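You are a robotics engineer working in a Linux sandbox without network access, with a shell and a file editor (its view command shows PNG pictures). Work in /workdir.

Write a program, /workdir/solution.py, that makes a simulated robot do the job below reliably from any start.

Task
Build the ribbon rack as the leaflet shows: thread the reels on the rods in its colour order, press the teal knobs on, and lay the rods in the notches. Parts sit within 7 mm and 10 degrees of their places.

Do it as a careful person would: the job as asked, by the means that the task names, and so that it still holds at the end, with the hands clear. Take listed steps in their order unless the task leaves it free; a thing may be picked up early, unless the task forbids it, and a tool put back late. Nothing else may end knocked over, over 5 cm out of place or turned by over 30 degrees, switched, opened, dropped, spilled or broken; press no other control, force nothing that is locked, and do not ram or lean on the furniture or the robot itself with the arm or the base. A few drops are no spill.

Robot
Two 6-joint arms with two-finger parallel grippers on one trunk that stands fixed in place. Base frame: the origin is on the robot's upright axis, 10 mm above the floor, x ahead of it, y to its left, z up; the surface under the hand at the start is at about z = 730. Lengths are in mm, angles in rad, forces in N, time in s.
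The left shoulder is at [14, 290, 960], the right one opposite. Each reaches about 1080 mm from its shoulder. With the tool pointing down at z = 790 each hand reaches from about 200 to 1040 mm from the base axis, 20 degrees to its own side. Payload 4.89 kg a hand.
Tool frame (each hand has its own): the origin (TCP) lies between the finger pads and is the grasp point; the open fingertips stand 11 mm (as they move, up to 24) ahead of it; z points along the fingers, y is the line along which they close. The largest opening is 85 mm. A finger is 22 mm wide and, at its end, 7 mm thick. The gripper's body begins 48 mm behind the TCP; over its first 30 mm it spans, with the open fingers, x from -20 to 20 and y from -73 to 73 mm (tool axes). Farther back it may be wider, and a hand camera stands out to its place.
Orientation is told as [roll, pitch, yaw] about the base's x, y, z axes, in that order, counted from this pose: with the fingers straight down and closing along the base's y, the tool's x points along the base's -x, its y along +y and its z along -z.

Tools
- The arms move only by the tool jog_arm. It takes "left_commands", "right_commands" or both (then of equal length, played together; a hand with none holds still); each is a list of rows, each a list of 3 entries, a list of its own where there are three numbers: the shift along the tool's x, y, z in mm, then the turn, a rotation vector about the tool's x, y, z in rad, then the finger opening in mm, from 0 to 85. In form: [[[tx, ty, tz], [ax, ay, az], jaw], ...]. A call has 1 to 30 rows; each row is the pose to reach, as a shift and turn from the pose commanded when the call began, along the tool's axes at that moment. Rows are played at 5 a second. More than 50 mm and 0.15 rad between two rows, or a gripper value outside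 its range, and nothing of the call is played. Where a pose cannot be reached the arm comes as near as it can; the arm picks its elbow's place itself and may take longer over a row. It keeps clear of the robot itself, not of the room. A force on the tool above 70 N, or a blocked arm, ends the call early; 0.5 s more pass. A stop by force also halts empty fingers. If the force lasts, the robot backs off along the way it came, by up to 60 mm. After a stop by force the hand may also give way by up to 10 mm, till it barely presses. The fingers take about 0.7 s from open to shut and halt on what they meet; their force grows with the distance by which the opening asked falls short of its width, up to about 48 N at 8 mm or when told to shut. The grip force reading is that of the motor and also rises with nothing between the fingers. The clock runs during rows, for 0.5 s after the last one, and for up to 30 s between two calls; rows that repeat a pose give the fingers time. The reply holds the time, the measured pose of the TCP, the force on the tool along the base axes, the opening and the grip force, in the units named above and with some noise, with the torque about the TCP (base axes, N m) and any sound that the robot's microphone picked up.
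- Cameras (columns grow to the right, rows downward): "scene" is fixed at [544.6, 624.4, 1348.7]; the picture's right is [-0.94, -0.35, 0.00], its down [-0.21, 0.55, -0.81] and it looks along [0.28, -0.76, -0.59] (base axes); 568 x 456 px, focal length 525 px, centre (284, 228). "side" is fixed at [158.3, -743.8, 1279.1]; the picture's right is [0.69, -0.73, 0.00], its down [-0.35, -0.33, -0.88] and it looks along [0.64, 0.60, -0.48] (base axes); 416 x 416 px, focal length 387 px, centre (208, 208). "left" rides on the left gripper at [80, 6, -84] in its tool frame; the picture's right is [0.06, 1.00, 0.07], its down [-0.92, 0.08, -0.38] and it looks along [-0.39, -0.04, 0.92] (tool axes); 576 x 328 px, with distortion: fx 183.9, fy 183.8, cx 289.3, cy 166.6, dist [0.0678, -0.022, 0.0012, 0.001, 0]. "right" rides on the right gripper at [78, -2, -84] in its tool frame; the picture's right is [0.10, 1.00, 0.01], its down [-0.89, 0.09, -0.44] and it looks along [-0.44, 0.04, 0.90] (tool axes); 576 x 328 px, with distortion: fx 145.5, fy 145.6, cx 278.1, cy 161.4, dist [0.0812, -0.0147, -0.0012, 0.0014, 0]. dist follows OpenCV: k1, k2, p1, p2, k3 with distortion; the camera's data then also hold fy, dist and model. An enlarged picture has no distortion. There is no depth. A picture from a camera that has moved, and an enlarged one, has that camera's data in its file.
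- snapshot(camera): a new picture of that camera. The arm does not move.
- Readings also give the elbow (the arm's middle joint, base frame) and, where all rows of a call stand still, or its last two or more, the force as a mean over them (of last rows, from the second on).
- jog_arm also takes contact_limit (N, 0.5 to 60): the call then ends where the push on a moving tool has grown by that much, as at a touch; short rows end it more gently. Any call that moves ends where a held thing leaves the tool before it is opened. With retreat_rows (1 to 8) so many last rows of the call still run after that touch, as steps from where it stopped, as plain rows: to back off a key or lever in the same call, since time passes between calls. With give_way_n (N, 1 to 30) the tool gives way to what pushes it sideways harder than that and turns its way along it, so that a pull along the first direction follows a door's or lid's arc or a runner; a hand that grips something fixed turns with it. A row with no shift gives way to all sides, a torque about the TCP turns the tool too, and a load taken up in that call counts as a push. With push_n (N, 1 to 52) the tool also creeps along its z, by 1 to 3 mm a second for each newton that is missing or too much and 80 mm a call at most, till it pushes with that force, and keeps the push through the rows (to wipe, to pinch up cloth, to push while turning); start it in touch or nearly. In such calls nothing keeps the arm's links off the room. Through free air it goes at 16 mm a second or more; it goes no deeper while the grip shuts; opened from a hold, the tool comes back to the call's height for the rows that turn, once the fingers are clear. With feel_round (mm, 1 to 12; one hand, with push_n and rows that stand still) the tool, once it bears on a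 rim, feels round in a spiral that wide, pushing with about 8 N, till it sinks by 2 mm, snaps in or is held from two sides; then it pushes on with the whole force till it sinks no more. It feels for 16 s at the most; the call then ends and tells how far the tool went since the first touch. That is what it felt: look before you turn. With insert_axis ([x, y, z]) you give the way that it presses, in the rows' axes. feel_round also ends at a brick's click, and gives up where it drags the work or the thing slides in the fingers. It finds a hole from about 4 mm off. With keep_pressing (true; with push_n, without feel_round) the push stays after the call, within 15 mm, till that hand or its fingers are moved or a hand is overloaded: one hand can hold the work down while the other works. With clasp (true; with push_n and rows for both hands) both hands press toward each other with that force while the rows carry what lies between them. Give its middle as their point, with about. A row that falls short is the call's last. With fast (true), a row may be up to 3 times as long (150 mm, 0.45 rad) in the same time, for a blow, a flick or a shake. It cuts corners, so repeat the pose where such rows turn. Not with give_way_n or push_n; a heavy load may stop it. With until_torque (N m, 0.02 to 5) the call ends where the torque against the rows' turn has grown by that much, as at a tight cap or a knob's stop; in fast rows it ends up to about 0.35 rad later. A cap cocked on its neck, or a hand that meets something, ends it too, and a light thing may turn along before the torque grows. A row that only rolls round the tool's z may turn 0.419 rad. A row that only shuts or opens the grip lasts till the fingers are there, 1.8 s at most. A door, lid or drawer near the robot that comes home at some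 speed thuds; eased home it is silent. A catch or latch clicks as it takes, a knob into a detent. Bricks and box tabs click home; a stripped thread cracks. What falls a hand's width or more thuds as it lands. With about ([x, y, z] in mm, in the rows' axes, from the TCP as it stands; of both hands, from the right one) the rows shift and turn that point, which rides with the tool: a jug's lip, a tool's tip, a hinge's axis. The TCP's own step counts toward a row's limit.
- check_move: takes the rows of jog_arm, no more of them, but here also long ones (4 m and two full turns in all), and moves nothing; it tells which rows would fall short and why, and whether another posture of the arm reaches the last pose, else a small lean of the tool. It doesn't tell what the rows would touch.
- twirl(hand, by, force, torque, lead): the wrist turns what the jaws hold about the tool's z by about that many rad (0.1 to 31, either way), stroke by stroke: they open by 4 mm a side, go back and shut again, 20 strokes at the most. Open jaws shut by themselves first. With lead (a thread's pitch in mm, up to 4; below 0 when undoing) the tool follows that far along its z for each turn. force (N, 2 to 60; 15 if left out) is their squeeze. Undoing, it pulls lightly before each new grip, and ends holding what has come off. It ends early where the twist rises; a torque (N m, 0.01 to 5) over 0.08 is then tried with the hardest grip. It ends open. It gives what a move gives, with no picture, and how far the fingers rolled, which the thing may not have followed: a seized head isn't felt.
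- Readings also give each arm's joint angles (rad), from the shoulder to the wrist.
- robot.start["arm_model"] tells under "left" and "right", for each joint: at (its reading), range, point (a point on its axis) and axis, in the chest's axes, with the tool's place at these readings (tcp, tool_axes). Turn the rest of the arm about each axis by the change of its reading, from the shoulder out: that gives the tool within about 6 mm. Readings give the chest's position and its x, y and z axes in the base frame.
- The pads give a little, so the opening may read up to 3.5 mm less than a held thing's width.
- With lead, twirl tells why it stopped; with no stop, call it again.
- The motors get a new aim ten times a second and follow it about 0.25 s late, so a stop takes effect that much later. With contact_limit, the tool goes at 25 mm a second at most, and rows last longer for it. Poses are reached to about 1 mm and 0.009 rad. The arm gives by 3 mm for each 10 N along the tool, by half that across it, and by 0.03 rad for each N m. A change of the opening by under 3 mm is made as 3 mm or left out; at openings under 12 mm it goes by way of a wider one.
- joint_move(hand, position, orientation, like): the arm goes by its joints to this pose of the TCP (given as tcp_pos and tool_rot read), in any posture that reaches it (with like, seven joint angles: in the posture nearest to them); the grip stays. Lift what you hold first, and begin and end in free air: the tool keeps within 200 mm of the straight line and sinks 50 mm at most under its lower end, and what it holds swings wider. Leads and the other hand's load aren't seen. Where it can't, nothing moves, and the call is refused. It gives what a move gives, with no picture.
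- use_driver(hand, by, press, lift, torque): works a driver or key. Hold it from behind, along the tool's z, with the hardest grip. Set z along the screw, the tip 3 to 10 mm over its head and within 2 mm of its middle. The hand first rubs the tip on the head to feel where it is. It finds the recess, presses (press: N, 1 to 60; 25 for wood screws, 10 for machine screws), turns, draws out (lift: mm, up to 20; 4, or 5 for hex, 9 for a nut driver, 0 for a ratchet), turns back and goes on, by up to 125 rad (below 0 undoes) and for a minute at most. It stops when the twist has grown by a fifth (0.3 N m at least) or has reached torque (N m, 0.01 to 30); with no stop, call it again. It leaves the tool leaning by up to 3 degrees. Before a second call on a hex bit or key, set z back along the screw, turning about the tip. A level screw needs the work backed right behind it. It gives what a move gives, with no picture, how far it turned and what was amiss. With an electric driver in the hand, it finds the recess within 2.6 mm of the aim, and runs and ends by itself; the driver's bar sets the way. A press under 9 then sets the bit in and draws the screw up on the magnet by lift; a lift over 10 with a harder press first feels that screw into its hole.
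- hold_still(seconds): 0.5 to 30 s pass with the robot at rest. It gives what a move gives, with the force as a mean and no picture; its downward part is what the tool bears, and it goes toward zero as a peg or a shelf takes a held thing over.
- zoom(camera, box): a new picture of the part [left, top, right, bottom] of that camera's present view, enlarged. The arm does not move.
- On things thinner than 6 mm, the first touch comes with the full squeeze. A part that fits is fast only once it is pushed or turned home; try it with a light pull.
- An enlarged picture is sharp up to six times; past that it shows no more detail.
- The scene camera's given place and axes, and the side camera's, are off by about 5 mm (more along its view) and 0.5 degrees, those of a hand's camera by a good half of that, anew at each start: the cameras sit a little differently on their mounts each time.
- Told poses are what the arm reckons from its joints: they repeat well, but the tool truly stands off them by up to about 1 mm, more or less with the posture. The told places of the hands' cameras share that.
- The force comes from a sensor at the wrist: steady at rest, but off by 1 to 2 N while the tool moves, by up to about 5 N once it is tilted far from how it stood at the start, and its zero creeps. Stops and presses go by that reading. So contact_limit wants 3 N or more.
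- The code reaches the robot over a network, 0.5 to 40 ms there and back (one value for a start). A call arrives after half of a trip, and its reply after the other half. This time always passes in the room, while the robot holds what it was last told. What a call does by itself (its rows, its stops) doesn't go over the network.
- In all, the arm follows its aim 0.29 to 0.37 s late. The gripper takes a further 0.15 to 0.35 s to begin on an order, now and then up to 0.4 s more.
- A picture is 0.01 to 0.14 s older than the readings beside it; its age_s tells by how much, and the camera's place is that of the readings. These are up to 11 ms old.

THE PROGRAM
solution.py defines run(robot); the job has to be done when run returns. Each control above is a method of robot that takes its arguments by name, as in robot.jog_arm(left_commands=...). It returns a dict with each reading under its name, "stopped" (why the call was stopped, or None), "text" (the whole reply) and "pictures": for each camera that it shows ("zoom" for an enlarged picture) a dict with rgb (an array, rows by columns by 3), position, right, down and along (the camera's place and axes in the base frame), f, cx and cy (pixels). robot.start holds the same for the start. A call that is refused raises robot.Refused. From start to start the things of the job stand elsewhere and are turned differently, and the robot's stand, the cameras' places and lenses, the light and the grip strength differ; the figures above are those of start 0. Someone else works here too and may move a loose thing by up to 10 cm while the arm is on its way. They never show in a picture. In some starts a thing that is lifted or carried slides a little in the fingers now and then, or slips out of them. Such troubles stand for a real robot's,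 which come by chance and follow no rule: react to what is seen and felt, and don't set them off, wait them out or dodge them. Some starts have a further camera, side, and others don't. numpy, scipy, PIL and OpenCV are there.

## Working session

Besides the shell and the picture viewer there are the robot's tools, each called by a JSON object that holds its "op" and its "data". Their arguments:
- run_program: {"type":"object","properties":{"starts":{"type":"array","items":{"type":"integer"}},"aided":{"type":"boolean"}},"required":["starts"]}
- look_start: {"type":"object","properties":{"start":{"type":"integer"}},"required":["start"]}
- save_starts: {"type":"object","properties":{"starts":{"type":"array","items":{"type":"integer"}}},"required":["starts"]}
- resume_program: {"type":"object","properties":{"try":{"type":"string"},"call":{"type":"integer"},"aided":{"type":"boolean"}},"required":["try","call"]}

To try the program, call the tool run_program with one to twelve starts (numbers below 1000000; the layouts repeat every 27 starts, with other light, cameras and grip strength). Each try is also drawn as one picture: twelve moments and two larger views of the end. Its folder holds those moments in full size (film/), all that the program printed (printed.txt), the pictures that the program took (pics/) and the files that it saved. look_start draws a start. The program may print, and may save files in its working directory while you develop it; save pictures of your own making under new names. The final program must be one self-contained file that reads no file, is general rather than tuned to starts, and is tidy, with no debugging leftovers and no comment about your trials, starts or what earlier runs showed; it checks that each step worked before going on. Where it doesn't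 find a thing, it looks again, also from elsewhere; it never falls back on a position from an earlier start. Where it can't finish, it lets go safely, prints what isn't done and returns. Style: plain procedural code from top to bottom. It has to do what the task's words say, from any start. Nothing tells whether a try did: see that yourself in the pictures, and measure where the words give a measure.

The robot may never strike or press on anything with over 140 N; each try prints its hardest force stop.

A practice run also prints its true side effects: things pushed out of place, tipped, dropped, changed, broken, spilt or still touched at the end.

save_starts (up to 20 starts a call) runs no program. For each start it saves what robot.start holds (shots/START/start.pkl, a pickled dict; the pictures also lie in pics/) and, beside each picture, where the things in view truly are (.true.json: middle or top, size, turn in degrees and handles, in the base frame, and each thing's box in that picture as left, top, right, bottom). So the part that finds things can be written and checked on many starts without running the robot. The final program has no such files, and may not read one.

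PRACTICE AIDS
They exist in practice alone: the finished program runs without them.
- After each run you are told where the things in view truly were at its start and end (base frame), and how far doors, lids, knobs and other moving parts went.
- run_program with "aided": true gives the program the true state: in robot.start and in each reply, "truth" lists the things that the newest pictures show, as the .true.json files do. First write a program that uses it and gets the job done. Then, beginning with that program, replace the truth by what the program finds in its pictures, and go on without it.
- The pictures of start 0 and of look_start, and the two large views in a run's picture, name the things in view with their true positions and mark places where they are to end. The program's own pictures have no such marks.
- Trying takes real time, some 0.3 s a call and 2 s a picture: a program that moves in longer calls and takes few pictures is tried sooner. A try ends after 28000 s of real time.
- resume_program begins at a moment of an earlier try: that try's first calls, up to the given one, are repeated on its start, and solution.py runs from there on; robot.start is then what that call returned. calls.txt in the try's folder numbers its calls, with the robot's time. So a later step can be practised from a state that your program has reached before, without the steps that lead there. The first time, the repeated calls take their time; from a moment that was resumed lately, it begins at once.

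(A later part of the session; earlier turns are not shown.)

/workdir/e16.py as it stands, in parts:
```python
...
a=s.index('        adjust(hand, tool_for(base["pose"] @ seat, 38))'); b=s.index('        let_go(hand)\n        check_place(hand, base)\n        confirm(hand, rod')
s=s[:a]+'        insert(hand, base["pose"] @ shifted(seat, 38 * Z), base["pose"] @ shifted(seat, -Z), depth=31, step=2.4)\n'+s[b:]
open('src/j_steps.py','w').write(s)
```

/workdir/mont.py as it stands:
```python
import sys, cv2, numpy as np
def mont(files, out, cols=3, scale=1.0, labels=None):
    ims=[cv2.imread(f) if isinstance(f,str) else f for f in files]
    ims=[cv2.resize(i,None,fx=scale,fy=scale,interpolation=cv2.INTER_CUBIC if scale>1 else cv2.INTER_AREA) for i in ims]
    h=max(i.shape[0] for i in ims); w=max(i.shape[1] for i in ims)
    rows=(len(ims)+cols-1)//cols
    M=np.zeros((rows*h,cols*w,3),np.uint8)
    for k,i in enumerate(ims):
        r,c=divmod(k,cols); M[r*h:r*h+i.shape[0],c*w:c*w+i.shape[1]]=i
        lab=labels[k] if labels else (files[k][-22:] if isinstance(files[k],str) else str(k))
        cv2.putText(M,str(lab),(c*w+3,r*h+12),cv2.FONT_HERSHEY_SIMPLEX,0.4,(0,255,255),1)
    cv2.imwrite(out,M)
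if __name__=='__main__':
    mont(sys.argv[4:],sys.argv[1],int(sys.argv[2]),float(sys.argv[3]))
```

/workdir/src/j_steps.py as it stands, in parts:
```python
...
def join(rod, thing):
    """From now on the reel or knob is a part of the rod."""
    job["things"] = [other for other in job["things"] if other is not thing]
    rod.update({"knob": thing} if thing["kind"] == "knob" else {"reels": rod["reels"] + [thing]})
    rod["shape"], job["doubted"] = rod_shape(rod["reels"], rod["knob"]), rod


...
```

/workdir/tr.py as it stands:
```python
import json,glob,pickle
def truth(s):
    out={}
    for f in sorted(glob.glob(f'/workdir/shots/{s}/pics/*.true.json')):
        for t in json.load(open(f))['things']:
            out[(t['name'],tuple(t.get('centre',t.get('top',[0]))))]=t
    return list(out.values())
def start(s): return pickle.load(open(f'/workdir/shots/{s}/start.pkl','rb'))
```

{"op": "run_program", "data": {"starts": [114,115,116,117,118,119,120,121,122,123,124,125]}}

```text
start 114: the program ran to its end; ended at 776 s after 483 calls; force stops 0; side effects: none; picture: runs/046_start114/film.png
truly, at the start (base frame, mm): ribbon rack base middle [768.0, -36.0, 753.0], turned -85.0 degrees; rack side middle [902.0, 188.0, 803.0], turned 75.0 degrees; reel rod middle [665.0, 74.0, 817.0], turned -96.0 degrees; pink twine reel middle [747.0, 327.0, 761.0], turned -27.0 degrees; yellow twine reel middle [870.0, -435.0, 761.0], turned -6.0 degrees; green twine reel middle [887.0, 78.0, 761.0], turned -66.0 degrees; blue twine reel middle [745.0, -336.0, 761.0], turned -3.0 degrees; purple twine reel middle [638.0, 206.0, 761.0], turned 143.0 degrees; red twine reel middle [949.0, -352.0, 758.0], turned 59.0 degrees; rack side middle [893.0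, -327.0, 803.0], turned 94.0 degrees; reel rod middle [846.0, -506.0, 817.0], turned 2.0 degrees; blue ribbon reel middle [607.0, -323.0, 759.0], turned 101.0 degrees; red ribbon reel middle [832.0, -270.0, 761.0], turned -68.0 degrees; yellow ribbon reel middle [843.0, 258.0, 761.0], turned 44.0 degrees; purple ribbon reel middle [736.0, 238.0, 761.0], turned -13.0 degrees; pink ribbon reel middle [758.0, 142.0, 761.0], turned -173.0 degrees
truly, at the end (base frame, mm): ribbon rack base middle [768.0, -36.0, 753.0], turned -85.0 degrees; rack side middle [763.0, 27.0, 799.0], turned 5.0 degrees; reel rod middle [732.0, -32.0, 800.0], turned -175.0 degrees; pink twine reel middle [729.0, 5.0, 799.0], turned -175.0 degrees; yellow twine reel middle [731.0, -13.0, 799.0], turned -175.0 degrees; green twine reel middle [732.0, -30.0, 799.0], turned -175.0 degrees; blue twine reel middle [734.0, -48.0, 799.0], turned -175.0 degrees; purple twine reel middle [735.0, -65.0, 799.0], turned -175.0 degrees; red twine reel middle [737.0, -82.0, 799.0], turned -175.0 degrees; rack side middle [773.0, -100.0, 799.0], turned 5.0 degrees; reel rod middle [803.0, -25.0, 834.0], turned -175.0 degrees; blue ribbon reel middle [800.0, 12.0, 833.0], turned -175.0 degrees; red ribbon reel middle [801.0, -6.0, 833.0], turned 5.0 degrees; yellow ribbon reel middle [803.0, -27.0, 833.0], turned -176.0 degrees; purple ribbon reel middle [804.0, -44.0, 833.0], turned -175.0 degrees; pink ribbon reel middle [806.0, -62.0, 833.0], turned 5.0 degrees
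Trouble: the green ribbon reel is not where it was expected
The ribbon rack is built.

start 115: the program ran to its end; ended at 738 s after 469 calls; force stops 0; side effects: none; picture: runs/046_start115/film.png
truly, at the start (base frame, mm): ribbon rack base middle [648.0, 71.0, 752.0], turned 120.0 degrees; rack side middle [736.0, 325.0, 803.0], turned 98.0 degrees; reel rod middle [675.0, 359.0, 824.0], turned -95.0 degrees; pink twine reel middle [520.0, 65.0, 752.0], turned 11.0 degrees; yellow twine reel middle [559.0, 290.0, 760.0], turned -141.0 degrees; green twine reel middle [476.0, 392.0, 760.0], turned -63.0 degrees; blue twine reel middle [501.0, -376.0, 756.0], turned 80.0 degrees; purple twine reel middle [614.0, -333.0, 760.0], turned -72.0 degrees; red twine reel middle [737.0, -368.0, 752.0], turned -174.0 degrees; rack side middle [781.0, -219.0, 803.0], turned 95.0 degrees; reel rod middle [687.0, -35.0, 763.0], turned -4.0 degrees; blue ribbon reel middle [603.0, -117.0, 760.0], turned -54.0 degrees; red ribbon reel middle [491.0, 257.0, 760.0], turned -125.0 degrees; yellow ribbon reel middle [675.0, 414.0, 760.0], turned 142.0 degrees; purple ribbon reel middle [706.0, -316.0, 760.0], turned 108.0 degrees; pink ribbon reel middle [644.0, -203.0, 760.0], turned 15.0 degrees
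truly, at the end (base frame, mm): ribbon rack base middle [650.0, 72.0, 752.0], turned 120.0 degrees; rack side middle [618.0, 128.0, 798.0], turned -150.0 degrees; reel rod middle [624.0, 49.0, 834.0], turned -150.0 degrees; pink twine reel middle [703.0, 51.0, 799.0], turned 30.0 degrees; yellow twine reel middle [695.0, 66.0, 799.0], turned -148.0 degrees; green twine reel middle [686.0, 82.0, 799.0], turned 30.0 degrees; blue twine reel middle [677.0, 97.0, 799.0], turned -150.0 degrees; purple twine reel middle [668.0, 112.0, 799.0], turned 30.0 degrees; red twine reel middle [659.0, 127.0, 799.0], turned 30.0 degrees; rack side middle [682.0, 17.0, 798.0], turned -151.0 degrees; reel rod middle [685.0, 83.0, 800.0], turned 30.0 degrees; blue ribbon reel middle [642.0, 17.0, 833.0], turned 28.0 degrees; red ribbon reel middle [633.0, 33.0, 833.0], turned -151.0 degrees; yellow ribbon reel middle [623.0, 50.0, 833.0], turned 30.0 degrees; purple ribbon reel middle [614.0, 66.0, 833.0], turned -150.0 degrees; pink ribbon reel middle [605.0, 81.0, 833.0], turned 30.0 degrees
The ribbon rack is built.

start 116: the program ran to its end; ended at 763 s after 477 calls; force stops 0; side effects: none; picture: runs/046_start116/film.png
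truly, at the start (base frame, mm): ribbon rack base middle [712.0, 107.0, 739.0], turned -91.0 degrees; rack side middle [795.0, 394.0, 790.0], turned 88.0 degrees; reel rod middle [658.0, 392.0, 811.0], turned -22.0 degrees; pink twine reel middle [770.0, -65.0, 747.0], turned -35.0 degrees; yellow twine reel middle [615.0, -16.0, 739.0], turned -2.0 degrees; green twine reel middle [756.0, 332.0, 747.0], turned 43.0 degrees; blue twine reel middle [530.0, 481.0, 747.0], turned 4.0 degrees; purple twine reel middle [541.0, 263.0, 739.0], turned -27.0 degrees; red twine reel middle [699.0, -13.0, 743.0], turned -66.0 degrees; rack side middle [832.0, -113.0, 790.0], turned 108.0 degrees; reel rod middle [875.0, -188.0, 811.0], turned 34.0 degrees; blue ribbon reel middle [700.0, -150.0, 747.0], turned 159.0 degrees; red ribbon reel middle [637.0, 320.0, 747.0], turned -125.0 degrees; yellow ribbon reel middle [761.0, -252.0, 747.0], turned 50.0 degrees; purple ribbon reel middle [524.0, 334.0, 747.0], turned 48.0 degrees; pink ribbon reel middle [674.0, 469.0, 747.0], turned -178.0 degrees
truly, at the end (base frame, mm): ribbon rack base middle [712.0, 107.0, 739.0], turned -91.0 degrees; rack side middle [713.0, 171.0, 785.0], turned -1.0 degrees; reel rod middle [677.0, 114.0, 787.0], turned -1.0 degrees; pink twine reel middle [677.0, 151.0, 786.0], turned -1.0 degrees; yellow twine reel middle [677.0, 134.0, 786.0], turned -1.0 degrees; green twine reel middle [677.0, 116.0, 786.0], turned 164.0 degrees; blue twine reel middle [676.0, 99.0, 786.0], turned -1.0 degrees; purple twine reel middle [676.0, 81.0, 786.0], turned -1.0 degrees; red twine reel middle [676.0, 64.0, 786.0], turned -1.0 degrees; rack side middle [710.0, 43.0, 785.0], turned -1.0 degrees; reel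 rod middle [747.0, 116.0, 821.0], turned 179.0 degrees; blue ribbon reel middle [748.0, 153.0, 820.0], turned -1.0 degrees; red ribbon reel middle [748.0, 135.0, 820.0], turned -1.0 degrees; yellow ribbon reel middle [748.0, 114.0, 820.0], turned 179.0 degrees; purple ribbon reel middle [747.0, 96.0, 820.0], turned 179.0 degrees; pink ribbon reel middle [747.0, 79.0, 820.0], turned 179.0 degrees
Trouble: the red twine reel is not where it was expected
The ribbon rack is built.

start 117: the program ran to its end; ended at 731 s after 457 calls; force stops 0; side effects: none; picture: runs/046_start117/film.png
truly, at the start (base frame, mm): ribbon rack base middle [600.0, 36.0, 742.0], turned 160.0 degrees; rack side middle [692.0, 328.0, 791.0], turned 105.0 degrees; reel rod middle [522.0, 190.0, 812.0], turned -116.0 degrees; pink twine reel middle [548.0, 299.0, 750.0], turned -68.0 degrees; yellow twine reel middle [470.0, -380.0, 747.0], turned 83.0 degrees; green twine reel middle [446.0, 227.0, 750.0], turned 144.0 degrees; blue twine reel middle [740.0, -124.0, 750.0], turned -146.0 degrees; purple twine reel middle [471.0, 165.0, 750.0], turned -136.0 degrees; red twine reel middle [526.0, -274.0, 750.0], turned 134.0 degrees; rack side middle [737.0, -237.0, 791.0], turned 96.0 degrees; reel rod middle [665.0, -192.0, 812.0], turned 151.0 degrees; blue ribbon reel middle [479.0, -185.0, 750.0], turned 41.0 degrees; red ribbon reel middle [758.0, 350.0, 742.0], turned 159.0 degrees; yellow ribbon reel middle [609.0, -274.0, 750.0], turned -75.0 degrees; purple ribbon reel middle [619.0, 404.0, 750.0], turned -62.0 degrees; pink ribbon reel middle [599.0, -343.0, 750.0], turned -166.0 degrees
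truly, at the end (base frame, mm): ribbon rack base middle [600.0, 37.0, 742.0], turned 160.0 degrees; rack side middle [541.0, 58.0, 787.0], turned -110.0 degrees; reel rod middle [618.0, 66.0, 788.0], turned -110.0 degrees; pink twine reel middle [652.0, 54.0, 787.0], turned -110.0 degrees; yellow twine reel middle [636.0, 60.0, 787.0], turned -110.0 degrees; green twine reel middle [620.0, 65.0, 787.0], turned 70.0 degrees; blue twine reel middle [604.0, 71.0, 787.0], turned -110.0 degrees; purple twine reel middle [588.0, 77.0, 787.0], turned -110.0 degrees; red twine reel middle [572.0, 83.0, 787.0], turned 70.0 degrees; rack side middle [658.0, 16.0, 787.0], turned -110.0 degrees; reel rod middle [597.0, 2.0, 822.0], turned -110.0 degrees; blue ribbon reel middle [631.0, -10.0, 821.0], turned 70.0 degrees; red ribbon reel middle [615.0, -4.0, 821.0], turned 70.0 degrees; yellow ribbon reel middle [596.0, 3.0, 821.0], turned -110.0 degrees; purple ribbon reel middle [579.0, 8.0, 821.0], turned -110.0 degrees; pink ribbon reel middle [563.0, 14.0, 821.0], turned -110.0 degrees
The ribbon rack is built.

start 118: the program ran to its end; ended at 1013 s after 717 calls; force stops 0; side effects: none; picture: runs/046_start118/film.png
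truly, at the start (base frame, mm): ribbon rack base middle [771.0, 52.0, 748.0], turned 12.0 degrees; rack side middle [876.0, 353.0, 800.0], turned 96.0 degrees; reel rod middle [762.0, 276.0, 822.0], turned -17.0 degrees; pink twine reel middle [936.0, 380.0, 753.0], turned -148.0 degrees; yellow twine reel middle [920.0, -296.0, 756.0], turned -67.0 degrees; green twine reel middle [842.0, -291.0, 756.0], turned -34.0 degrees; blue twine reel middle [661.0, 229.0, 756.0], turned 53.0 degrees; purple twine reel middle [781.0, 398.0, 756.0], turned -108.0 degrees; red twine reel middle [736.0, -154.0, 756.0], turned -141.0 degrees; rack side middle [902.0, -190.0, 800.0], turned 97.0 degrees; reel rod middle [773.0, -196.0, 822.0], turned 106.0 degrees; blue ribbon reel middle [624.0, -199.0, 756.0], turned -161.0 degrees; red ribbon reel middle [600.0, 406.0, 756.0], turned -67.0 degrees; yellow ribbon reel middle [943.0, -181.0, 756.0], turned -149.0 degrees; purple ribbon reel middle [677.0, 452.0, 756.0], turned -109.0 degrees; pink ribbon reel middle [635.0, -128.0, 756.0], turned 99.0 degrees
truly, at the end (base frame, mm): ribbon rack base middle [772.0, 52.0, 748.0], turned 12.0 degrees; rack side middle [835.0, 65.0, 795.0], turned 102.0 degrees; reel rod middle [756.0, 86.0, 832.0], turned 102.0 degrees; pink twine reel middle [734.0, 7.0, 796.0], turned 101.0 degrees; yellow twine reel middle [752.0, 11.0, 796.0], turned -79.0 degrees; green twine reel middle [769.0, 14.0, 796.0], turned -79.0 degrees; blue twine reel middle [787.0, 18.0, 796.0], turned -78.0 degrees; purple twine reel middle [804.0, 21.0, 796.0], turned -79.0 degrees; red twine reel middle [822.0, 25.0, 796.0], turned 102.0 degrees; rack side middle [708.0, 39.0, 795.0], turned 102.0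 degrees; reel rod middle [771.0, 15.0, 797.0], turned 101.0 degrees; blue ribbon reel middle [719.0, 78.0, 831.0], turned 102.0 degrees; red ribbon reel middle [737.0, 82.0, 831.0], turned 102.0 degrees; yellow ribbon reel middle [758.0, 87.0, 831.0], turned 101.0 degrees; purple ribbon reel middle [776.0, 90.0, 831.0], turned -79.0 degrees; pink ribbon reel middle [793.0, 94.0, 831.0], turned -78.0 degrees
Trouble: the base is not where it was expected
Trouble: the twine rod did not go into its place
Trouble: the twine rod did not go into its place
Trouble: the twine rod is not where it was expected
Trouble: the twine rod is not where it was expected
The ribbon rack is built.

start 119: the program ran to its end; ended at 719 s after 472 calls; force stops 0; side effects: none; picture: runs/046_start119/film.png
truly, at the start (base frame, mm): ribbon rack base middle [694.0, 65.0, 745.0], turned 23.0 degrees; rack side middle [693.0, 344.0, 795.0], turned 106.0 degrees; reel rod middle [443.0, 297.0, 817.0], turned -86.0 degrees; pink twine reel middle [542.0, 296.0, 752.0], turned 85.0 degrees; yellow twine reel middle [480.0, 226.0, 752.0], turned -36.0 degrees; green twine reel middle [559.0, -315.0, 752.0], turned 117.0 degrees; blue twine reel middle [813.0, -244.0, 752.0], turned -140.0 degrees; purple twine reel middle [731.0, -249.0, 752.0], turned 60.0 degrees; red twine reel middle [534.0, 193.0, 752.0], turned 112.0 degrees; rack side middle [775.0, -198.0, 795.0], turned 94.0 degrees; reel rod middle [608.0, -112.0, 817.0], turned 58.0 degrees; blue ribbon reel middle [698.0, -344.0, 749.0], turned 55.0 degrees; red ribbon reel middle [779.0, 337.0, 750.0], turned 117.0 degrees; yellow ribbon reel middle [722.0, -90.0, 752.0], turned -144.0 degrees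; purple ribbon reel middle [640.0, 456.0, 752.0], turned 114.0 degrees; pink ribbon reel middle [621.0, -252.0, 752.0], turned -51.0 degrees
truly, at the end (base frame, mm): ribbon rack base middle [694.0, 66.0, 745.0], turned 23.0 degrees; rack side middle [752.0, 91.0, 791.0], turned 113.0 degrees; reel rod middle [671.0, 94.0, 826.0], turned 113.0 degrees; pink twine reel middle [665.0, 16.0, 791.0], turned 113.0 degrees; yellow twine reel middle [681.0, 23.0, 791.0], turned -67.0 degrees; green twine reel middle [697.0, 30.0, 791.0], turned 113.0 degrees; blue twine reel middle [713.0, 36.0, 791.0], turned -67.0 degrees; purple twine reel middle [729.0, 43.0, 791.0], turned 113.0 degrees; red twine reel middle [745.0, 50.0, 791.0], turned 113.0 degrees; rack side middle [635.0, 41.0, 791.0], turned 113.0 degrees; reel rod middle [699.0, 30.0, 792.0], turned 113.0 degrees; blue ribbon reel middle [637.0, 79.0, 825.0], turned -67.0 degrees; red ribbon reel middle [653.0, 86.0, 825.0], turned -67.0 degrees; yellow ribbon reel middle [673.0, 95.0, 825.0], turned 113.0 degrees; purple ribbon reel middle [689.0, 102.0, 825.0], turned -67.0 degrees; pink ribbon reel middle [705.0, 109.0, 825.0], turned -67.0 degrees
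The ribbon rack is built.

start 120: the program ran to its end; ended at 767 s after 488 calls; force stops 0; side effects: none; picture: runs/046_start120/film.png
truly, at the start (base frame, mm): ribbon rack base middle [673.0, 97.0, 752.0], turned -141.0 degrees; rack side middle [794.0, 414.0, 800.0], turned 111.0 degrees; reel rod middle [592.0, 336.0, 821.0], turned 99.0 degrees; pink twine reel middle [549.0, 219.0, 752.0], turned -124.0 degrees; yellow twine reel middle [784.0, -223.0, 759.0], turned -77.0 degrees; green twine reel middle [525.0, 448.0, 756.0], turned -162.0 degrees; blue twine reel middle [671.0, -63.0, 759.0], turned 47.0 degrees; purple twine reel middle [737.0, 512.0, 759.0], turned -149.0 degrees; red twine reel middle [574.0, -250.0, 759.0], turned -89.0 degrees; rack side middle [844.0, -172.0, 800.0], turned 85.0 degrees; reel rod middle [876.0, -113.0, 821.0], turned 76.0 degrees; blue ribbon reel middle [730.0, -274.0, 759.0], turned 43.0 degrees; red ribbon reel middle [633.0, 256.0, 759.0], turned -125.0 degrees; yellow ribbon reel middle [713.0, 276.0, 759.0], turned -139.0 degrees; purple ribbon reel middle [869.0, 368.0, 757.0], turned 158.0 degrees; pink ribbon reel middle [626.0, -124.0, 759.0], turned 70.0 degrees
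truly, at the end (base frame, mm): ribbon rack base middle [673.0, 97.0, 752.0], turned -141.0 degrees; rack side middle [721.0, 135.0, 796.0], turned -51.0 degrees; reel rod middle [700.0, 76.0, 830.0], turned 129.0 degrees; pink twine reel middle [684.0, 150.0, 796.0], turned -51.0 degrees; yellow twine reel middle [671.0, 139.0, 796.0], turned -50.0 degrees; green twine reel middle [658.0, 128.0, 796.0], turned 130.0 degrees; blue twine reel middle [645.0, 118.0, 796.0], turned 130.0 degrees; purple twine reel middle [632.0, 107.0, 796.0], turned -51.0 degrees; red twine reel middle [619.0, 96.0, 797.0], turned -50.0 degrees; rack side middle [626.0, 58.0, 796.0], turned -51.0 degrees; reel rod middle [657.0, 127.0, 797.0], turned 130.0 degrees; blue ribbon reel middle [727.0, 98.0, 829.0], turned -50.0 degrees; red ribbon reel middle [714.0, 88.0, 829.0], turned -51.0 degrees; yellow ribbon reel middle [700.0, 75.0, 829.0], turned -50.0 degrees; purple ribbon reel middle [686.0, 65.0, 829.0], turned 130.0 degrees; pink ribbon reel middle [673.0, 54.0, 829.0], turned 130.0 degrees
The ribbon rack is built.

start 121: the program ran to its end; ended at 732 s after 464 calls; force stops 0; side effects: none; picture: runs/046_start121/film.png
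truly, at the start (base frame, mm): ribbon rack base middle [806.0, -4.0, 739.0], turned 102.0 degrees; rack side middle [852.0, 265.0, 789.0], turned 88.0 degrees; reel rod middle [707.0, 152.0, 811.0], turned 33.0 degrees; pink twine reel middle [677.0, -417.0, 747.0], turned -41.0 degrees; yellow twine reel middle [592.0, 202.0, 747.0], turned 143.0 degrees; green twine reel middle [556.0, 370.0, 739.0], turned 15.0 degrees; blue twine reel middle [722.0, -384.0, 747.0], turned 78.0 degrees; purple twine reel middle [752.0, 215.0, 747.0], turned 64.0 degrees; red twine reel middle [726.0, -194.0, 747.0], turned -143.0 degrees; rack side middle [884.0, -241.0, 789.0], turned 106.0 degrees; reel rod middle [899.0, -145.0, 811.0], turned -43.0 degrees; blue ribbon reel middle [616.0, -290.0, 744.0], turned 78.0 degrees; red ribbon reel middle [778.0, -280.0, 747.0], turned 55.0 degrees; yellow ribbon reel middle [669.0, 211.0, 747.0], turned 46.0 degrees; purple ribbon reel middle [641.0, 386.0, 747.0], turned 81.0 degrees; pink ribbon reel middle [722.0, 372.0, 747.0], turned 159.0 degrees
truly, at the end (base frame, mm): ribbon rack base middle [806.0, -4.0, 739.0], turned 102.0 degrees; rack side middle [793.0, 58.0, 785.0], turned -168.0 degrees; reel rod middle [775.0, -20.0, 821.0], turned -168.0 degrees; pink twine reel middle [851.0, -41.0, 785.0], turned -168.0 degrees; yellow twine reel middle [847.0, -24.0, 785.0], turned 12.0 degrees; green twine reel middle [843.0, -7.0, 785.0], turned -168.0 degrees; blue twine reel middle [840.0, 10.0, 785.0], turned 12.0 degrees; purple twine reel middle [836.0, 27.0, 785.0], turned -168.0 degrees; red twine reel middle [833.0, 45.0, 785.0], turned 12.0 degrees; rack side middle [820.0, -67.0, 785.0], turned -168.0 degrees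; reel rod middle [843.0, -5.0, 787.0], turned -168.0 degrees; blue ribbon reel middle [782.0, -56.0, 820.0], turned 12.0 degrees; red ribbon reel middle [779.0, -39.0, 820.0], turned 12.0 degrees; yellow ribbon reel middle [774.0, -19.0, 820.0], turned 11.0 degrees; purple ribbon reel middle [771.0, -1.0, 820.0], turned 12.0 degrees; pink ribbon reel middle [767.0, 16.0, 820.0], turned 12.0 degrees
The ribbon rack is built.

start 122: the program ran to its end; ended at 741 s after 472 calls; force stops 0; side effects: none; picture: runs/046_start122/film.png
truly, at the start (base frame, mm): ribbon rack base middle [777.0, 79.0, 744.0], turned 118.0 degrees; rack side middle [813.0, 358.0, 795.0], turned 89.0 degrees; reel rod middle [767.0, 384.0, 817.0], turned 71.0 degrees; pink twine reel middle [658.0, 221.0, 748.0], turned 92.0 degrees; yellow twine reel middle [609.0, -71.0, 749.0], turned -127.0 degrees; green twine reel middle [525.0, 467.0, 750.0], turned -122.0 degrees; blue twine reel middle [575.0, 315.0, 752.0], turned -2.0 degrees; purple twine reel middle [660.0, -116.0, 752.0], turned -107.0 degrees; red twine reel middle [869.0, -83.0, 752.0], turned -16.0 degrees; rack side middle [843.0, -155.0, 795.0], turned 104.0 degrees; reel rod middle [782.0, -75.0, 817.0], turned 44.0 degrees; blue ribbon reel middle [602.0, -346.0, 750.0], turned 178.0 degrees; red ribbon reel middle [732.0, 269.0, 752.0], turned -161.0 degrees; yellow ribbon reel middle [797.0, -322.0, 744.0], turned -13.0 degrees; purple ribbon reel middle [615.0, -165.0, 752.0], turned -160.0 degrees; pink ribbon reel middle [687.0, 323.0, 752.0], turned 160.0 degrees
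truly, at the end (base frame, mm): ribbon rack base middle [778.0, 78.0, 744.0], turned 118.0 degrees; rack side middle [747.0, 135.0, 791.0], turned -152.0 degrees; reel rod middle [750.0, 54.0, 827.0], turned 28.0 degrees; pink twine reel middle [831.0, 53.0, 792.0], turned 28.0 degrees; yellow twine reel middle [823.0, 69.0, 792.0], turned 28.0 degrees; green twine reel middle [814.0, 85.0, 792.0], turned 28.0 degrees; blue twine reel middle [806.0, 100.0, 792.0], turned -152.0 degrees; purple twine reel middle [797.0, 116.0, 792.0], turned -152.0 degrees; red twine reel middle [789.0, 132.0, 792.0], turned -152.0 degrees; rack side middle [808.0, 21.0, 791.0], turned -152.0 degrees; reel rod middle [813.0, 86.0, 793.0], turned -152.0 degrees; blue ribbon reel middle [768.0, 21.0, 826.0], turned -152.0 degrees; red ribbon reel middle [760.0, 36.0, 826.0], turned -152.0 degrees; yellow ribbon reel middle [750.0, 55.0, 826.0], turned 28.0 degrees; purple ribbon reel middle [741.0, 71.0, 826.0], turned -152.0 degrees; pink ribbon reel middle [733.0, 87.0, 826.0], turned -152.0 degrees
The ribbon rack is built.

start 123: the program ran to its end; ended at 809 s after 505 calls; force stops 0; side effects: none; picture: runs/046_start123/film.png
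truly, at the start (base frame, mm): ribbon rack base middle [759.0, -74.0, 749.0], turned -174.0 degrees; rack side middle [809.0, 218.0, 800.0], turned 92.0 degrees; reel rod middle [637.0, 439.0, 750.0], turned -168.0 degrees; pink twine reel middle [803.0, 91.0, 755.0], turned 66.0 degrees; yellow twine reel middle [630.0, -260.0, 757.0], turned -89.0 degrees; green twine reel middle [565.0, 324.0, 757.0], turned -92.0 degrees; blue twine reel middle [831.0, -196.0, 757.0], turned -68.0 degrees; purple twine reel middle [850.0, 252.0, 757.0], turned -119.0 degrees; red twine reel middle [770.0, -264.0, 757.0], turned -67.0 degrees; rack side middle [855.0, -312.0, 800.0], turned -82.0 degrees; reel rod middle [674.0, -403.0, 821.0], turned -31.0 degrees; blue ribbon reel middle [710.0, 332.0, 757.0], turned -90.0 degrees; red ribbon reel middle [613.0, -389.0, 757.0], turned 107.0 degrees; yellow ribbon reel middle [784.0, -460.0, 754.0], turned 90.0 degrees; purple ribbon reel middle [541.0, 204.0, 757.0], turned -162.0 degrees; pink ribbon reel middle [591.0, -198.0, 749.0], turned 127.0 degrees
truly, at the end (base frame, mm): ribbon rack base middle [759.0, -73.0, 749.0], turned -174.0 degrees; rack side middle [696.0, -80.0, 795.0], turned -83.0 degrees; reel rod middle [762.0, -37.0, 797.0], turned -83.0 degrees; pink twine reel middle [799.0, -32.0, 796.0], turned -83.0 degrees; yellow twine reel middle [781.0, -34.0, 796.0], turned -83.0 degrees; green twine reel middle [764.0, -37.0, 796.0], turned -83.0 degrees; blue twine reel middle [746.0, -39.0, 796.0], turned -83.0 degrees; purple twine reel middle [729.0, -41.0, 796.0], turned -83.0 degrees; red twine reel middle [711.0, -43.0, 796.0], turned -83.0 degrees; rack side middle [823.0, -66.0, 795.0],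 turned -84.0 degrees; reel rod middle [772.0, -107.0, 831.0], turned -84.0 degrees; blue ribbon reel middle [809.0, -103.0, 830.0], turned -83.0 degrees; red ribbon reel middle [792.0, -105.0, 830.0], turned 96.0 degrees; yellow ribbon reel middle [771.0, -107.0, 830.0], turned 97.0 degrees; purple ribbon reel middle [753.0, -109.0, 830.0], turned 96.0 degrees; pink ribbon reel middle [736.0, -111.0, 830.0], turned 96.0 degrees
Trouble: the green ribbon reel is not where it was expected
The ribbon rack is built.

start 124: the program ran to its end; ended at 772 s after 489 calls; force stops 0; side effects: none; picture: runs/046_start124/film.png
truly, at the start (base frame, mm): ribbon rack base middle [622.0, -6.0, 748.0], turned 83.0 degrees; rack side middle [734.0, 236.0, 797.0], turned 78.0 degrees; reel rod middle [669.0, 289.0, 818.0], turned 102.0 degrees; pink twine reel middle [499.0, 229.0, 755.0], turned 38.0 degrees; yellow twine reel middle [679.0, -304.0, 755.0], turned 49.0 degrees; green twine reel middle [660.0, 177.0, 755.0], turned 67.0 degrees; blue twine reel middle [764.0, -149.0, 748.0], turned 164.0 degrees; purple twine reel middle [748.0, 135.0, 755.0], turned 30.0 degrees; red twine reel middle [538.0, -260.0, 755.0], turned 120.0 degrees; rack side middle [732.0, -284.0, 797.0], turned 78.0 degrees; reel rod middle [781.0, -234.0, 818.0], turned 75.0 degrees; blue ribbon reel middle [476.0, -343.0, 755.0], turned 68.0 degrees; red ribbon reel middle [573.0, 170.0, 755.0], turned 153.0 degrees; yellow ribbon reel middle [489.0, 356.0, 755.0], turned -85.0 degrees; purple ribbon reel middle [543.0, -329.0, 755.0], turned -121.0 degrees; pink ribbon reel middle [619.0, 331.0, 755.0], turned -74.0 degrees
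truly, at the end (base frame, mm): ribbon rack base middle [622.0, -7.0, 748.0], turned 83.0 degrees; rack side middle [630.0, 55.0, 793.0], turned 173.0 degrees; reel rod middle [586.0, -12.0, 828.0], turned -7.0 degrees; pink twine reel middle [650.0, -54.0, 793.0], turned -7.0 degrees; yellow twine reel middle [653.0, -37.0, 793.0], turned -7.0 degrees; green twine reel middle [655.0, -20.0, 793.0], turned -7.0 degrees; blue twine reel middle [657.0, -3.0, 793.0], turned -7.0 degrees; purple twine reel middle [659.0, 14.0, 793.0], turned -7.0 degrees; red twine reel middle [661.0, 31.0, 793.0], turned -7.0 degrees; rack side middle [613.0, -69.0, 793.0], turned 173.0 degrees; reel rod middle [655.0, -18.0, 794.0], turned -7.0 degrees; blue ribbon reel middle [582.0, -48.0, 827.0], turned -7.0 degrees; red ribbon reel middle [584.0, -31.0, 827.0], turned -7.0 degrees; yellow ribbon reel middle [586.0, -11.0, 827.0], turned 173.0 degrees; purple ribbon reel middle [589.0, 6.0, 827.0], turned 173.0 degrees; pink ribbon reel middle [591.0, 24.0, 827.0], turned 173.0 degrees
Trouble: the twine rod slipped out of the fingers
The ribbon rack is built.

start 125: the program ran to its end; ended at 739 s after 456 calls; force stops 0; side effects: none; picture: runs/046_start125/film.png
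truly, at the start (base frame, mm): ribbon rack base middle [672.0, -20.0, 741.0], turned -169.0 degrees; rack side middle [777.0, 288.0, 790.0], turned 93.0 degrees; reel rod middle [671.0, 135.0, 803.0], turned -178.0 degrees; pink twine reel middle [626.0, 261.0, 749.0], turned 131.0 degrees; yellow twine reel middle [597.0, -390.0, 749.0], turned -115.0 degrees; green twine reel middle [484.0, 327.0, 741.0], turned 179.0 degrees; blue twine reel middle [822.0, -310.0, 749.0], turned -51.0 degrees; purple twine reel middle [503.0, 165.0, 746.0], turned -81.0 degrees; red twine reel middle [831.0, -122.0, 741.0], turned -79.0 degrees; rack side middle [788.0, -270.0, 790.0], turned 92.0 degrees; reel rod middle [721.0, -332.0, 811.0], turned -13.0 degrees; blue ribbon reel middle [561.0, 253.0, 749.0], turned -77.0 degrees; red ribbon reel middle [612.0, 391.0, 749.0], turned 179.0 degrees; yellow ribbon reel middle [791.0, -376.0, 749.0], turned 174.0 degrees; purple ribbon reel middle [611.0, -300.0, 749.0], turned -66.0 degrees; pink ribbon reel middle [688.0, -386.0, 749.0], turned 29.0 degrees
truly, at the end (base frame, mm): ribbon rack base middle [672.0, -20.0, 741.0], turned -168.0 degrees; rack side middle [611.0, -32.0, 786.0], turned -78.0 degrees; reel rod middle [687.0, -51.0, 820.0], turned 102.0 degrees; pink twine reel middle [707.0, 22.0, 786.0], turned 101.0 degrees; yellow twine reel middle [690.0, 18.0, 786.0], turned -79.0 degrees; green twine reel middle [674.0, 15.0, 786.0], turned 102.0 degrees; blue twine reel middle [657.0, 12.0, 786.0], turned 99.0 degrees; purple twine reel middle [640.0, 8.0, 786.0], turned -79.0 degrees; red twine reel middle [624.0, 5.0, 786.0], turned -79.0 degrees; rack side middle [732.0, -8.0, 786.0], turned -78.0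 degrees; reel rod middle [672.0, 15.0, 787.0], turned 101.0 degrees; blue ribbon reel middle [722.0, -44.0, 819.0], turned -79.0 degrees; red ribbon reel middle [706.0, -47.0, 819.0], turned 101.0 degrees; yellow ribbon reel middle [686.0, -51.0, 819.0], turned 102.0 degrees; purple ribbon reel middle [669.0, -55.0, 819.0], turned -79.0 degrees; pink ribbon reel middle [652.0, -58.0, 819.0], turned 101.0 degrees
The ribbon rack is built.
```

```bash
cd /workdir; ls runs/046_start118 runs/046_start118/film; ls runs/046_start118/pics | tail -8; ls runs/046_start118/pics | wc -l; sed -n '455,560p' runs/046_start118/calls.txt | cut -c1-170
```

```text
runs/046_start118:
calls.txt
film
film.png
pics
printed.txt
solution.py

runs/046_start118/film:
00_0s.png
01_21s.png
02_90s.png
03_119s.png
04_177s.png
05_224s.png
06_322s.png
07_403s.png
08_562s.png
09_702s.png
10_913s.png
11_1013s.png
758_zoom.json
758_zoom.png
759_zoom.json
759_zoom.png
764_zoom.json
764_zoom.png
765_zoom.json
765_zoom.png
698
455 635.5 s jog_arm
456 639.6 s jog_arm
457 639.6 s zoom
458 643.4 s jog_arm
459 643.4 s zoom
460 645.4 s jog_arm
461 646.7 s jog_arm
462 648.0 s jog_arm
463 651.1 s jog_arm
464 651.1 s zoom
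465 651.2 s zoom
466 654.4 s jog_arm
467 655.5 s jog_arm
468 656.6 s jog_arm
469 657.7 s jog_arm
470 660.0 s jog_arm
471 661.3 s jog_arm
472 663.2 s jog_arm
473 663.2 s zoom
474 665.6 s jog_arm
475 665.6 s zoom
476 667.9 s jog_arm
477 670.2 s jog_arm
478 671.7 s jog_arm
479 673.0 s jog_arm
480 675.8 s jog_arm
481 679.3 s jog_arm
482 679.3 s zoom
483 683.0 s jog_arm
484 683.1 s zoom
485 685.0 s jog_arm
486 686.3 s jog_arm
487 687.6 s jog_arm
488 690.6 s jog_arm
489 690.6 s zoom
490 690.7 s zoom
491 693.8 s jog_arm
492 696.1 s jog_arm
493 697.4 s jog_arm
494 699.3 s jog_arm
495 699.3 s zoom
496 701.7 s jog_arm
497 701.8 s zoom
498 704.0 s jog_arm
499 706.4 s jog_arm
500 707.9 s jog_arm
501 709.2 s jog_arm
502 712.6 s jog_arm
503 717.5 s jog_arm
504 717.5 s zoom
505 720.1 s jog_arm
506 720.2 s zoom
507 722.0 s jog_arm
508 723.2 s jog_arm
509 724.6 s jog_arm
510 731.4 s jog_arm
511 733.5 s jog_arm
512 733.5 s zoom
513 733.7 s zoom
514 736.0 s jog_arm
515 740.7 s jog_arm
516 742.0 s jog_arm
517 744.0 s jog_arm
518 744.0 s zoom
519 744.1 s zoom
520 750.6 s jog_arm
521 750.6 s zoom
522 752.2 s jog_arm
523 752.2 s zoom
524 754.5 s jog_arm
525 756.6 s jog_arm
526 757.9 s jog_arm
527 763.7 s jog_arm
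528 763.7 s zoom
529 767.6 s jog_arm
530 767.6 s zoom
531 767.7 s zoom
532 769.4 s jog_arm
533 770.3 s jog_arm
534 775.8 s jog_arm
535 775.9 s zoom
536 775.9 s zoom
537 776.0 s zoom
538 776.0 s zoom
539 780.7 s jog_arm
540 780.7 s zoom
541 780.8 s zoom
542 780.8 s zoom
543 780.9 s zoom
544 785.5 s jog_arm
545 785.5 s zoom
546 785.6 s zoom
547 785.6 s zoom
548 785.7 s zoom
549 789.8 s jog_arm
550 789.9 s zoom
551 793.2 s jog_arm
552 793.3 s zoom
553 793.4 s zoom
554 796.1 s jog_arm
555 798.3 s jog_arm
556 799.3 s jog_arm
557 799.4 s zoom
558 800.5 s jog_arm
559 801.6 s jog_arm
560 803.8 s jog_arm
```

View /workdir/runs/046_start118/film.png

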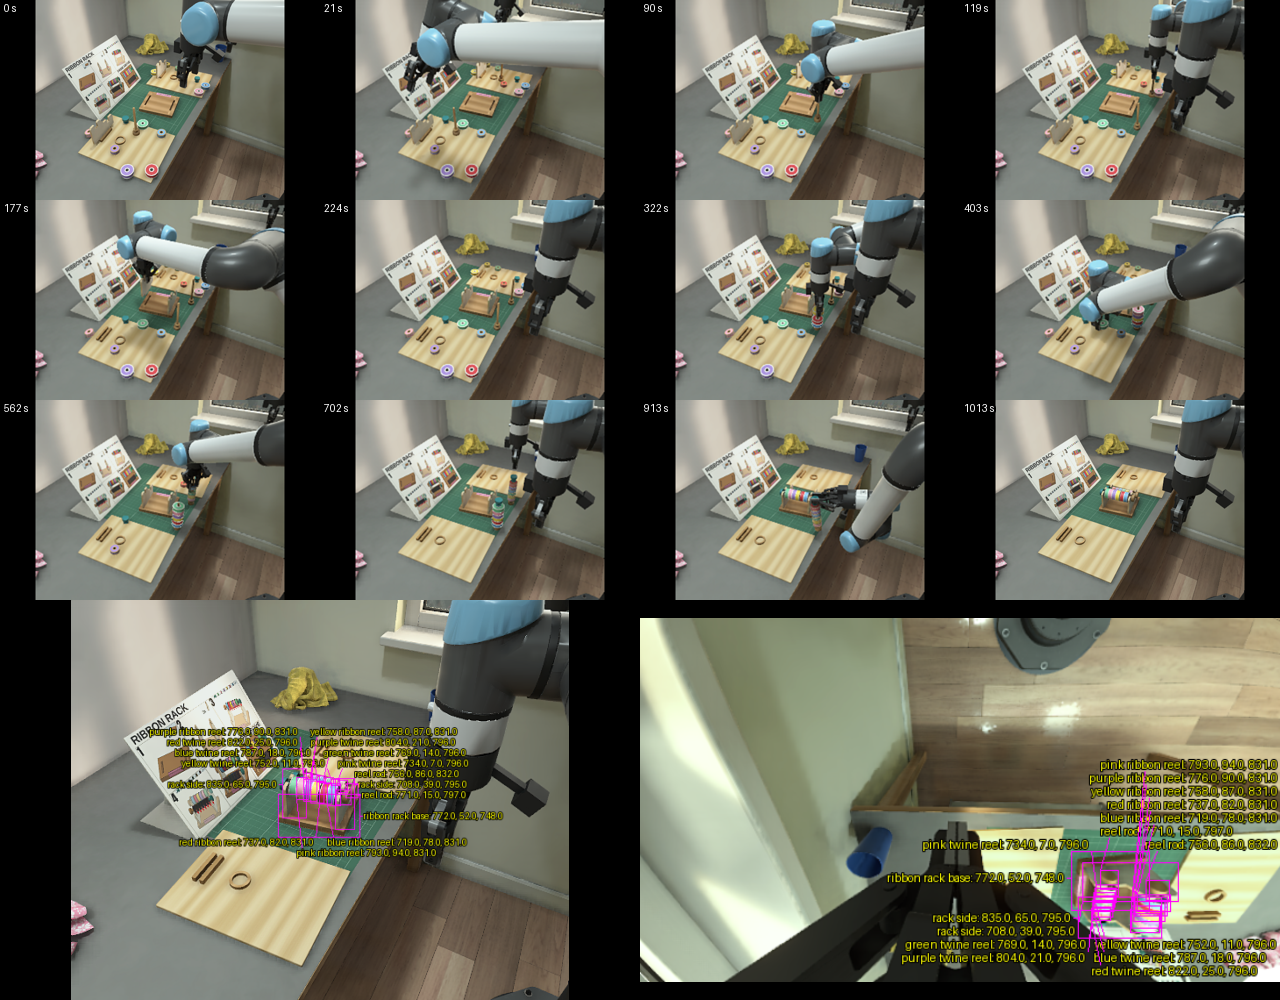

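```bash
cd /workdir && cat > t48.py <<'E'
from dev import *
import os,re
run='runs/046_start118'
fs=sorted(glob.glob(run+'/pics/*zoom.png'),key=lambda f:int(os.path.basename(f).split('_')[0]))
calls=[l.split() for l in open(run+'/calls.txt') if 'zoom' in l]
print(len(fs),len(calls))
sel=[(f,c) for f,c in zip(fs,calls) if int(c[0])>=521]
print([(c[0],c[1]) for f,c in sel])
want=[int(a) for a in sys.argv[1:]]
ims=[];labs=[]
for f,c in sel:
    if int(c[0]) in want:
        im=cv2.imread(f);k=460/max(im.shape);ims.append(cv2.resize(im,None,fx=k,fy=k));labs.append(' '.join(c[:2]))
if ims: mont(ims,'v/a.png',3,labels=labs)
E
python t48.py 523 528 530 531 550 552 553 557 562; tail -150 runs/046_start118/calls.txt | awk '{printf "%s:%s%s ", $1,$2,substr($4,1,1)}'
```

```text
345 345
[('521', '750.6'), ('523', '752.2'), ('528', '763.7'), ('530', '767.6'), ('531', '767.7'), ('535', '775.9'), ('536', '775.9'), ('537', '776.0'), ('538', '776.0'), ('540', '780.7'), ('541', '780.8'), ('542', '780.8'), ('543', '780.9'), ('545', '785.5'), ('546', '785.6'), ('547', '785.6'), ('548', '785.7'), ('550', '789.9'), ('552', '793.3'), ('553', '793.4'), ('557', '799.4'), ('562', '804.7'), ('567', '810.1'), ('571', '814.6'), ('575', '818.9'), ('579', '823.1'), ('583', '827.1'), ('587', '835.2'), ('588', '835.2'), ('589', '835.3'), ('590', '835.4'), ('592', '840.0'), ('593', '840.1'), ('594', '840.1'), ('595', '840.2'), ('597', '844.9'), ('598', '844.9'), ('599', '845.0'), ('600', '845.0'), ('602', '849.1'), ('604', '851.5'), ('605', '851.6'), ('609', '857.4'), ('613', '861.4'), ('617', '865.6'), ('621', '869.8'), ('625', '873.9'), ('629', '877.9'), ('633', '881.9'), ('637', '889.6'), ('638', '889.6'), ('639', '889.7'), ('640', '889.7'), ('642', '894.4'), ('643', '894.5'), ('644', '894.5'), ('645',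 '894.5'), ('647', '899.2'), ('648', '899.3'), ('649', '899.3'), ('650', '899.4'), ('652', '904.9'), ('657', '916.0'), ('662', '925.8'), ('663', '925.8'), ('664', '925.9'), ('665', '925.9'), ('667', '930.6'), ('668', '930.7'), ('669', '930.7'), ('670', '930.8'), ('672', '935.4'), ('673', '935.5'), ('674', '935.5'), ('675', '935.6'), ('677', '948.3'), ('683', '960.0'), ('684', '960.0'), ('685', '960.0'), ('686', '960.1'), ('688', '964.8'), ('689', '964.8'), ('690', '964.9'), ('691', '964.9'), ('693', '969.6'), ('694', '969.6'), ('695', '969.7'), ('696', '969.7'), ('699', '979.4'), ('701', '981.2'), ('706', '992.0'), ('708', '994.4'), ('709', '994.5'), ('714', '1005.4'), ('715', '1005.5')]
568:811.2j 569:813.5j 570:814.6j 571:814.6z 572:815.8j 573:817.9j 574:818.8j 575:818.9z 576:820.1j 577:821.9j 578:823.1j 579:823.1z 580:824.3j 581:826.2j 582:827.1j 583:827.1z 584:828.7j 585:829.6j 586:835.2j 587:835.2z 588:835.2z 589:835.3z 590:835.4z 591:840.0j 592:840.0z 593:840.1z 594:840.1z 595:840.2z 596:844.8j 597:844.9z 598:844.9z 599:845.0z 600:845.0z 601:849.0j 602:849.1z 603:851.5j 604:851.5z 605:851.6z 606:854.3j 607:856.4j 608:857.3j 609:857.4z 610:858.6j 611:860.4j 612:861.4j 613:861.4z 614:862.6j 615:864.6j 616:865.5j 617:865.6z 618:866.8j 619:868.8j 620:869.8j 621:869.8z 622:871.0j 623:873.0j 624:873.9j 625:873.9z 626:875.1j 627:876.9j 628:877.8j 629:877.9z 630:879.1j 631:880.9j 632:881.9j 633:881.9z 634:883.5j 635:884.4j 636:889.6j 637:889.6z 638:889.6z 639:889.7z 640:889.7z 641:894.4j 642:894.4z 643:894.5z 644:894.5z 645:894.5z 646:899.2j 647:899.2z 648:899.3z 649:899.3z 650:899.4z 651:904.9j 652:904.9z 653:908.9j 654:912.8j 655:914.1j 656:916.0j 657:916.0z 658:917.0j 659:917.9j 660:924.5j 661:925.8j 662:925.8z 663:925.8z 664:925.9z 665:925.9z 666:930.6j 667:930.6z 668:930.7z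 669:930.7z 670:930.8z 671:935.4j 672:935.4z 673:935.5z 674:935.5z 675:935.6z 676:948.2j 677:948.3z 678:949.4j 679:950.3j 680:957.1j 681:958.4j 682:959.9j 683:960.0z 684:960.0z 685:960.0z 686:960.1z 687:964.8j 688:964.8z 689:964.8z 690:964.9z 691:964.9z 692:969.6j 693:969.6z 694:969.6z 695:969.7z 696:969.7z 697:977.9j 698:979.4j 699:979.4z 700:981.1j 701:981.2z 702:983.4j 703:984.9j 704:986.2j 705:991.9j 706:992.0z 707:994.4j 708:994.4z 709:994.5z 710:997.5j 711:1002.2j 712:1003.5j 713:1005.4j 714:1005.4z 715:1005.5z 716:1012.3j 717:1013.2j 
```

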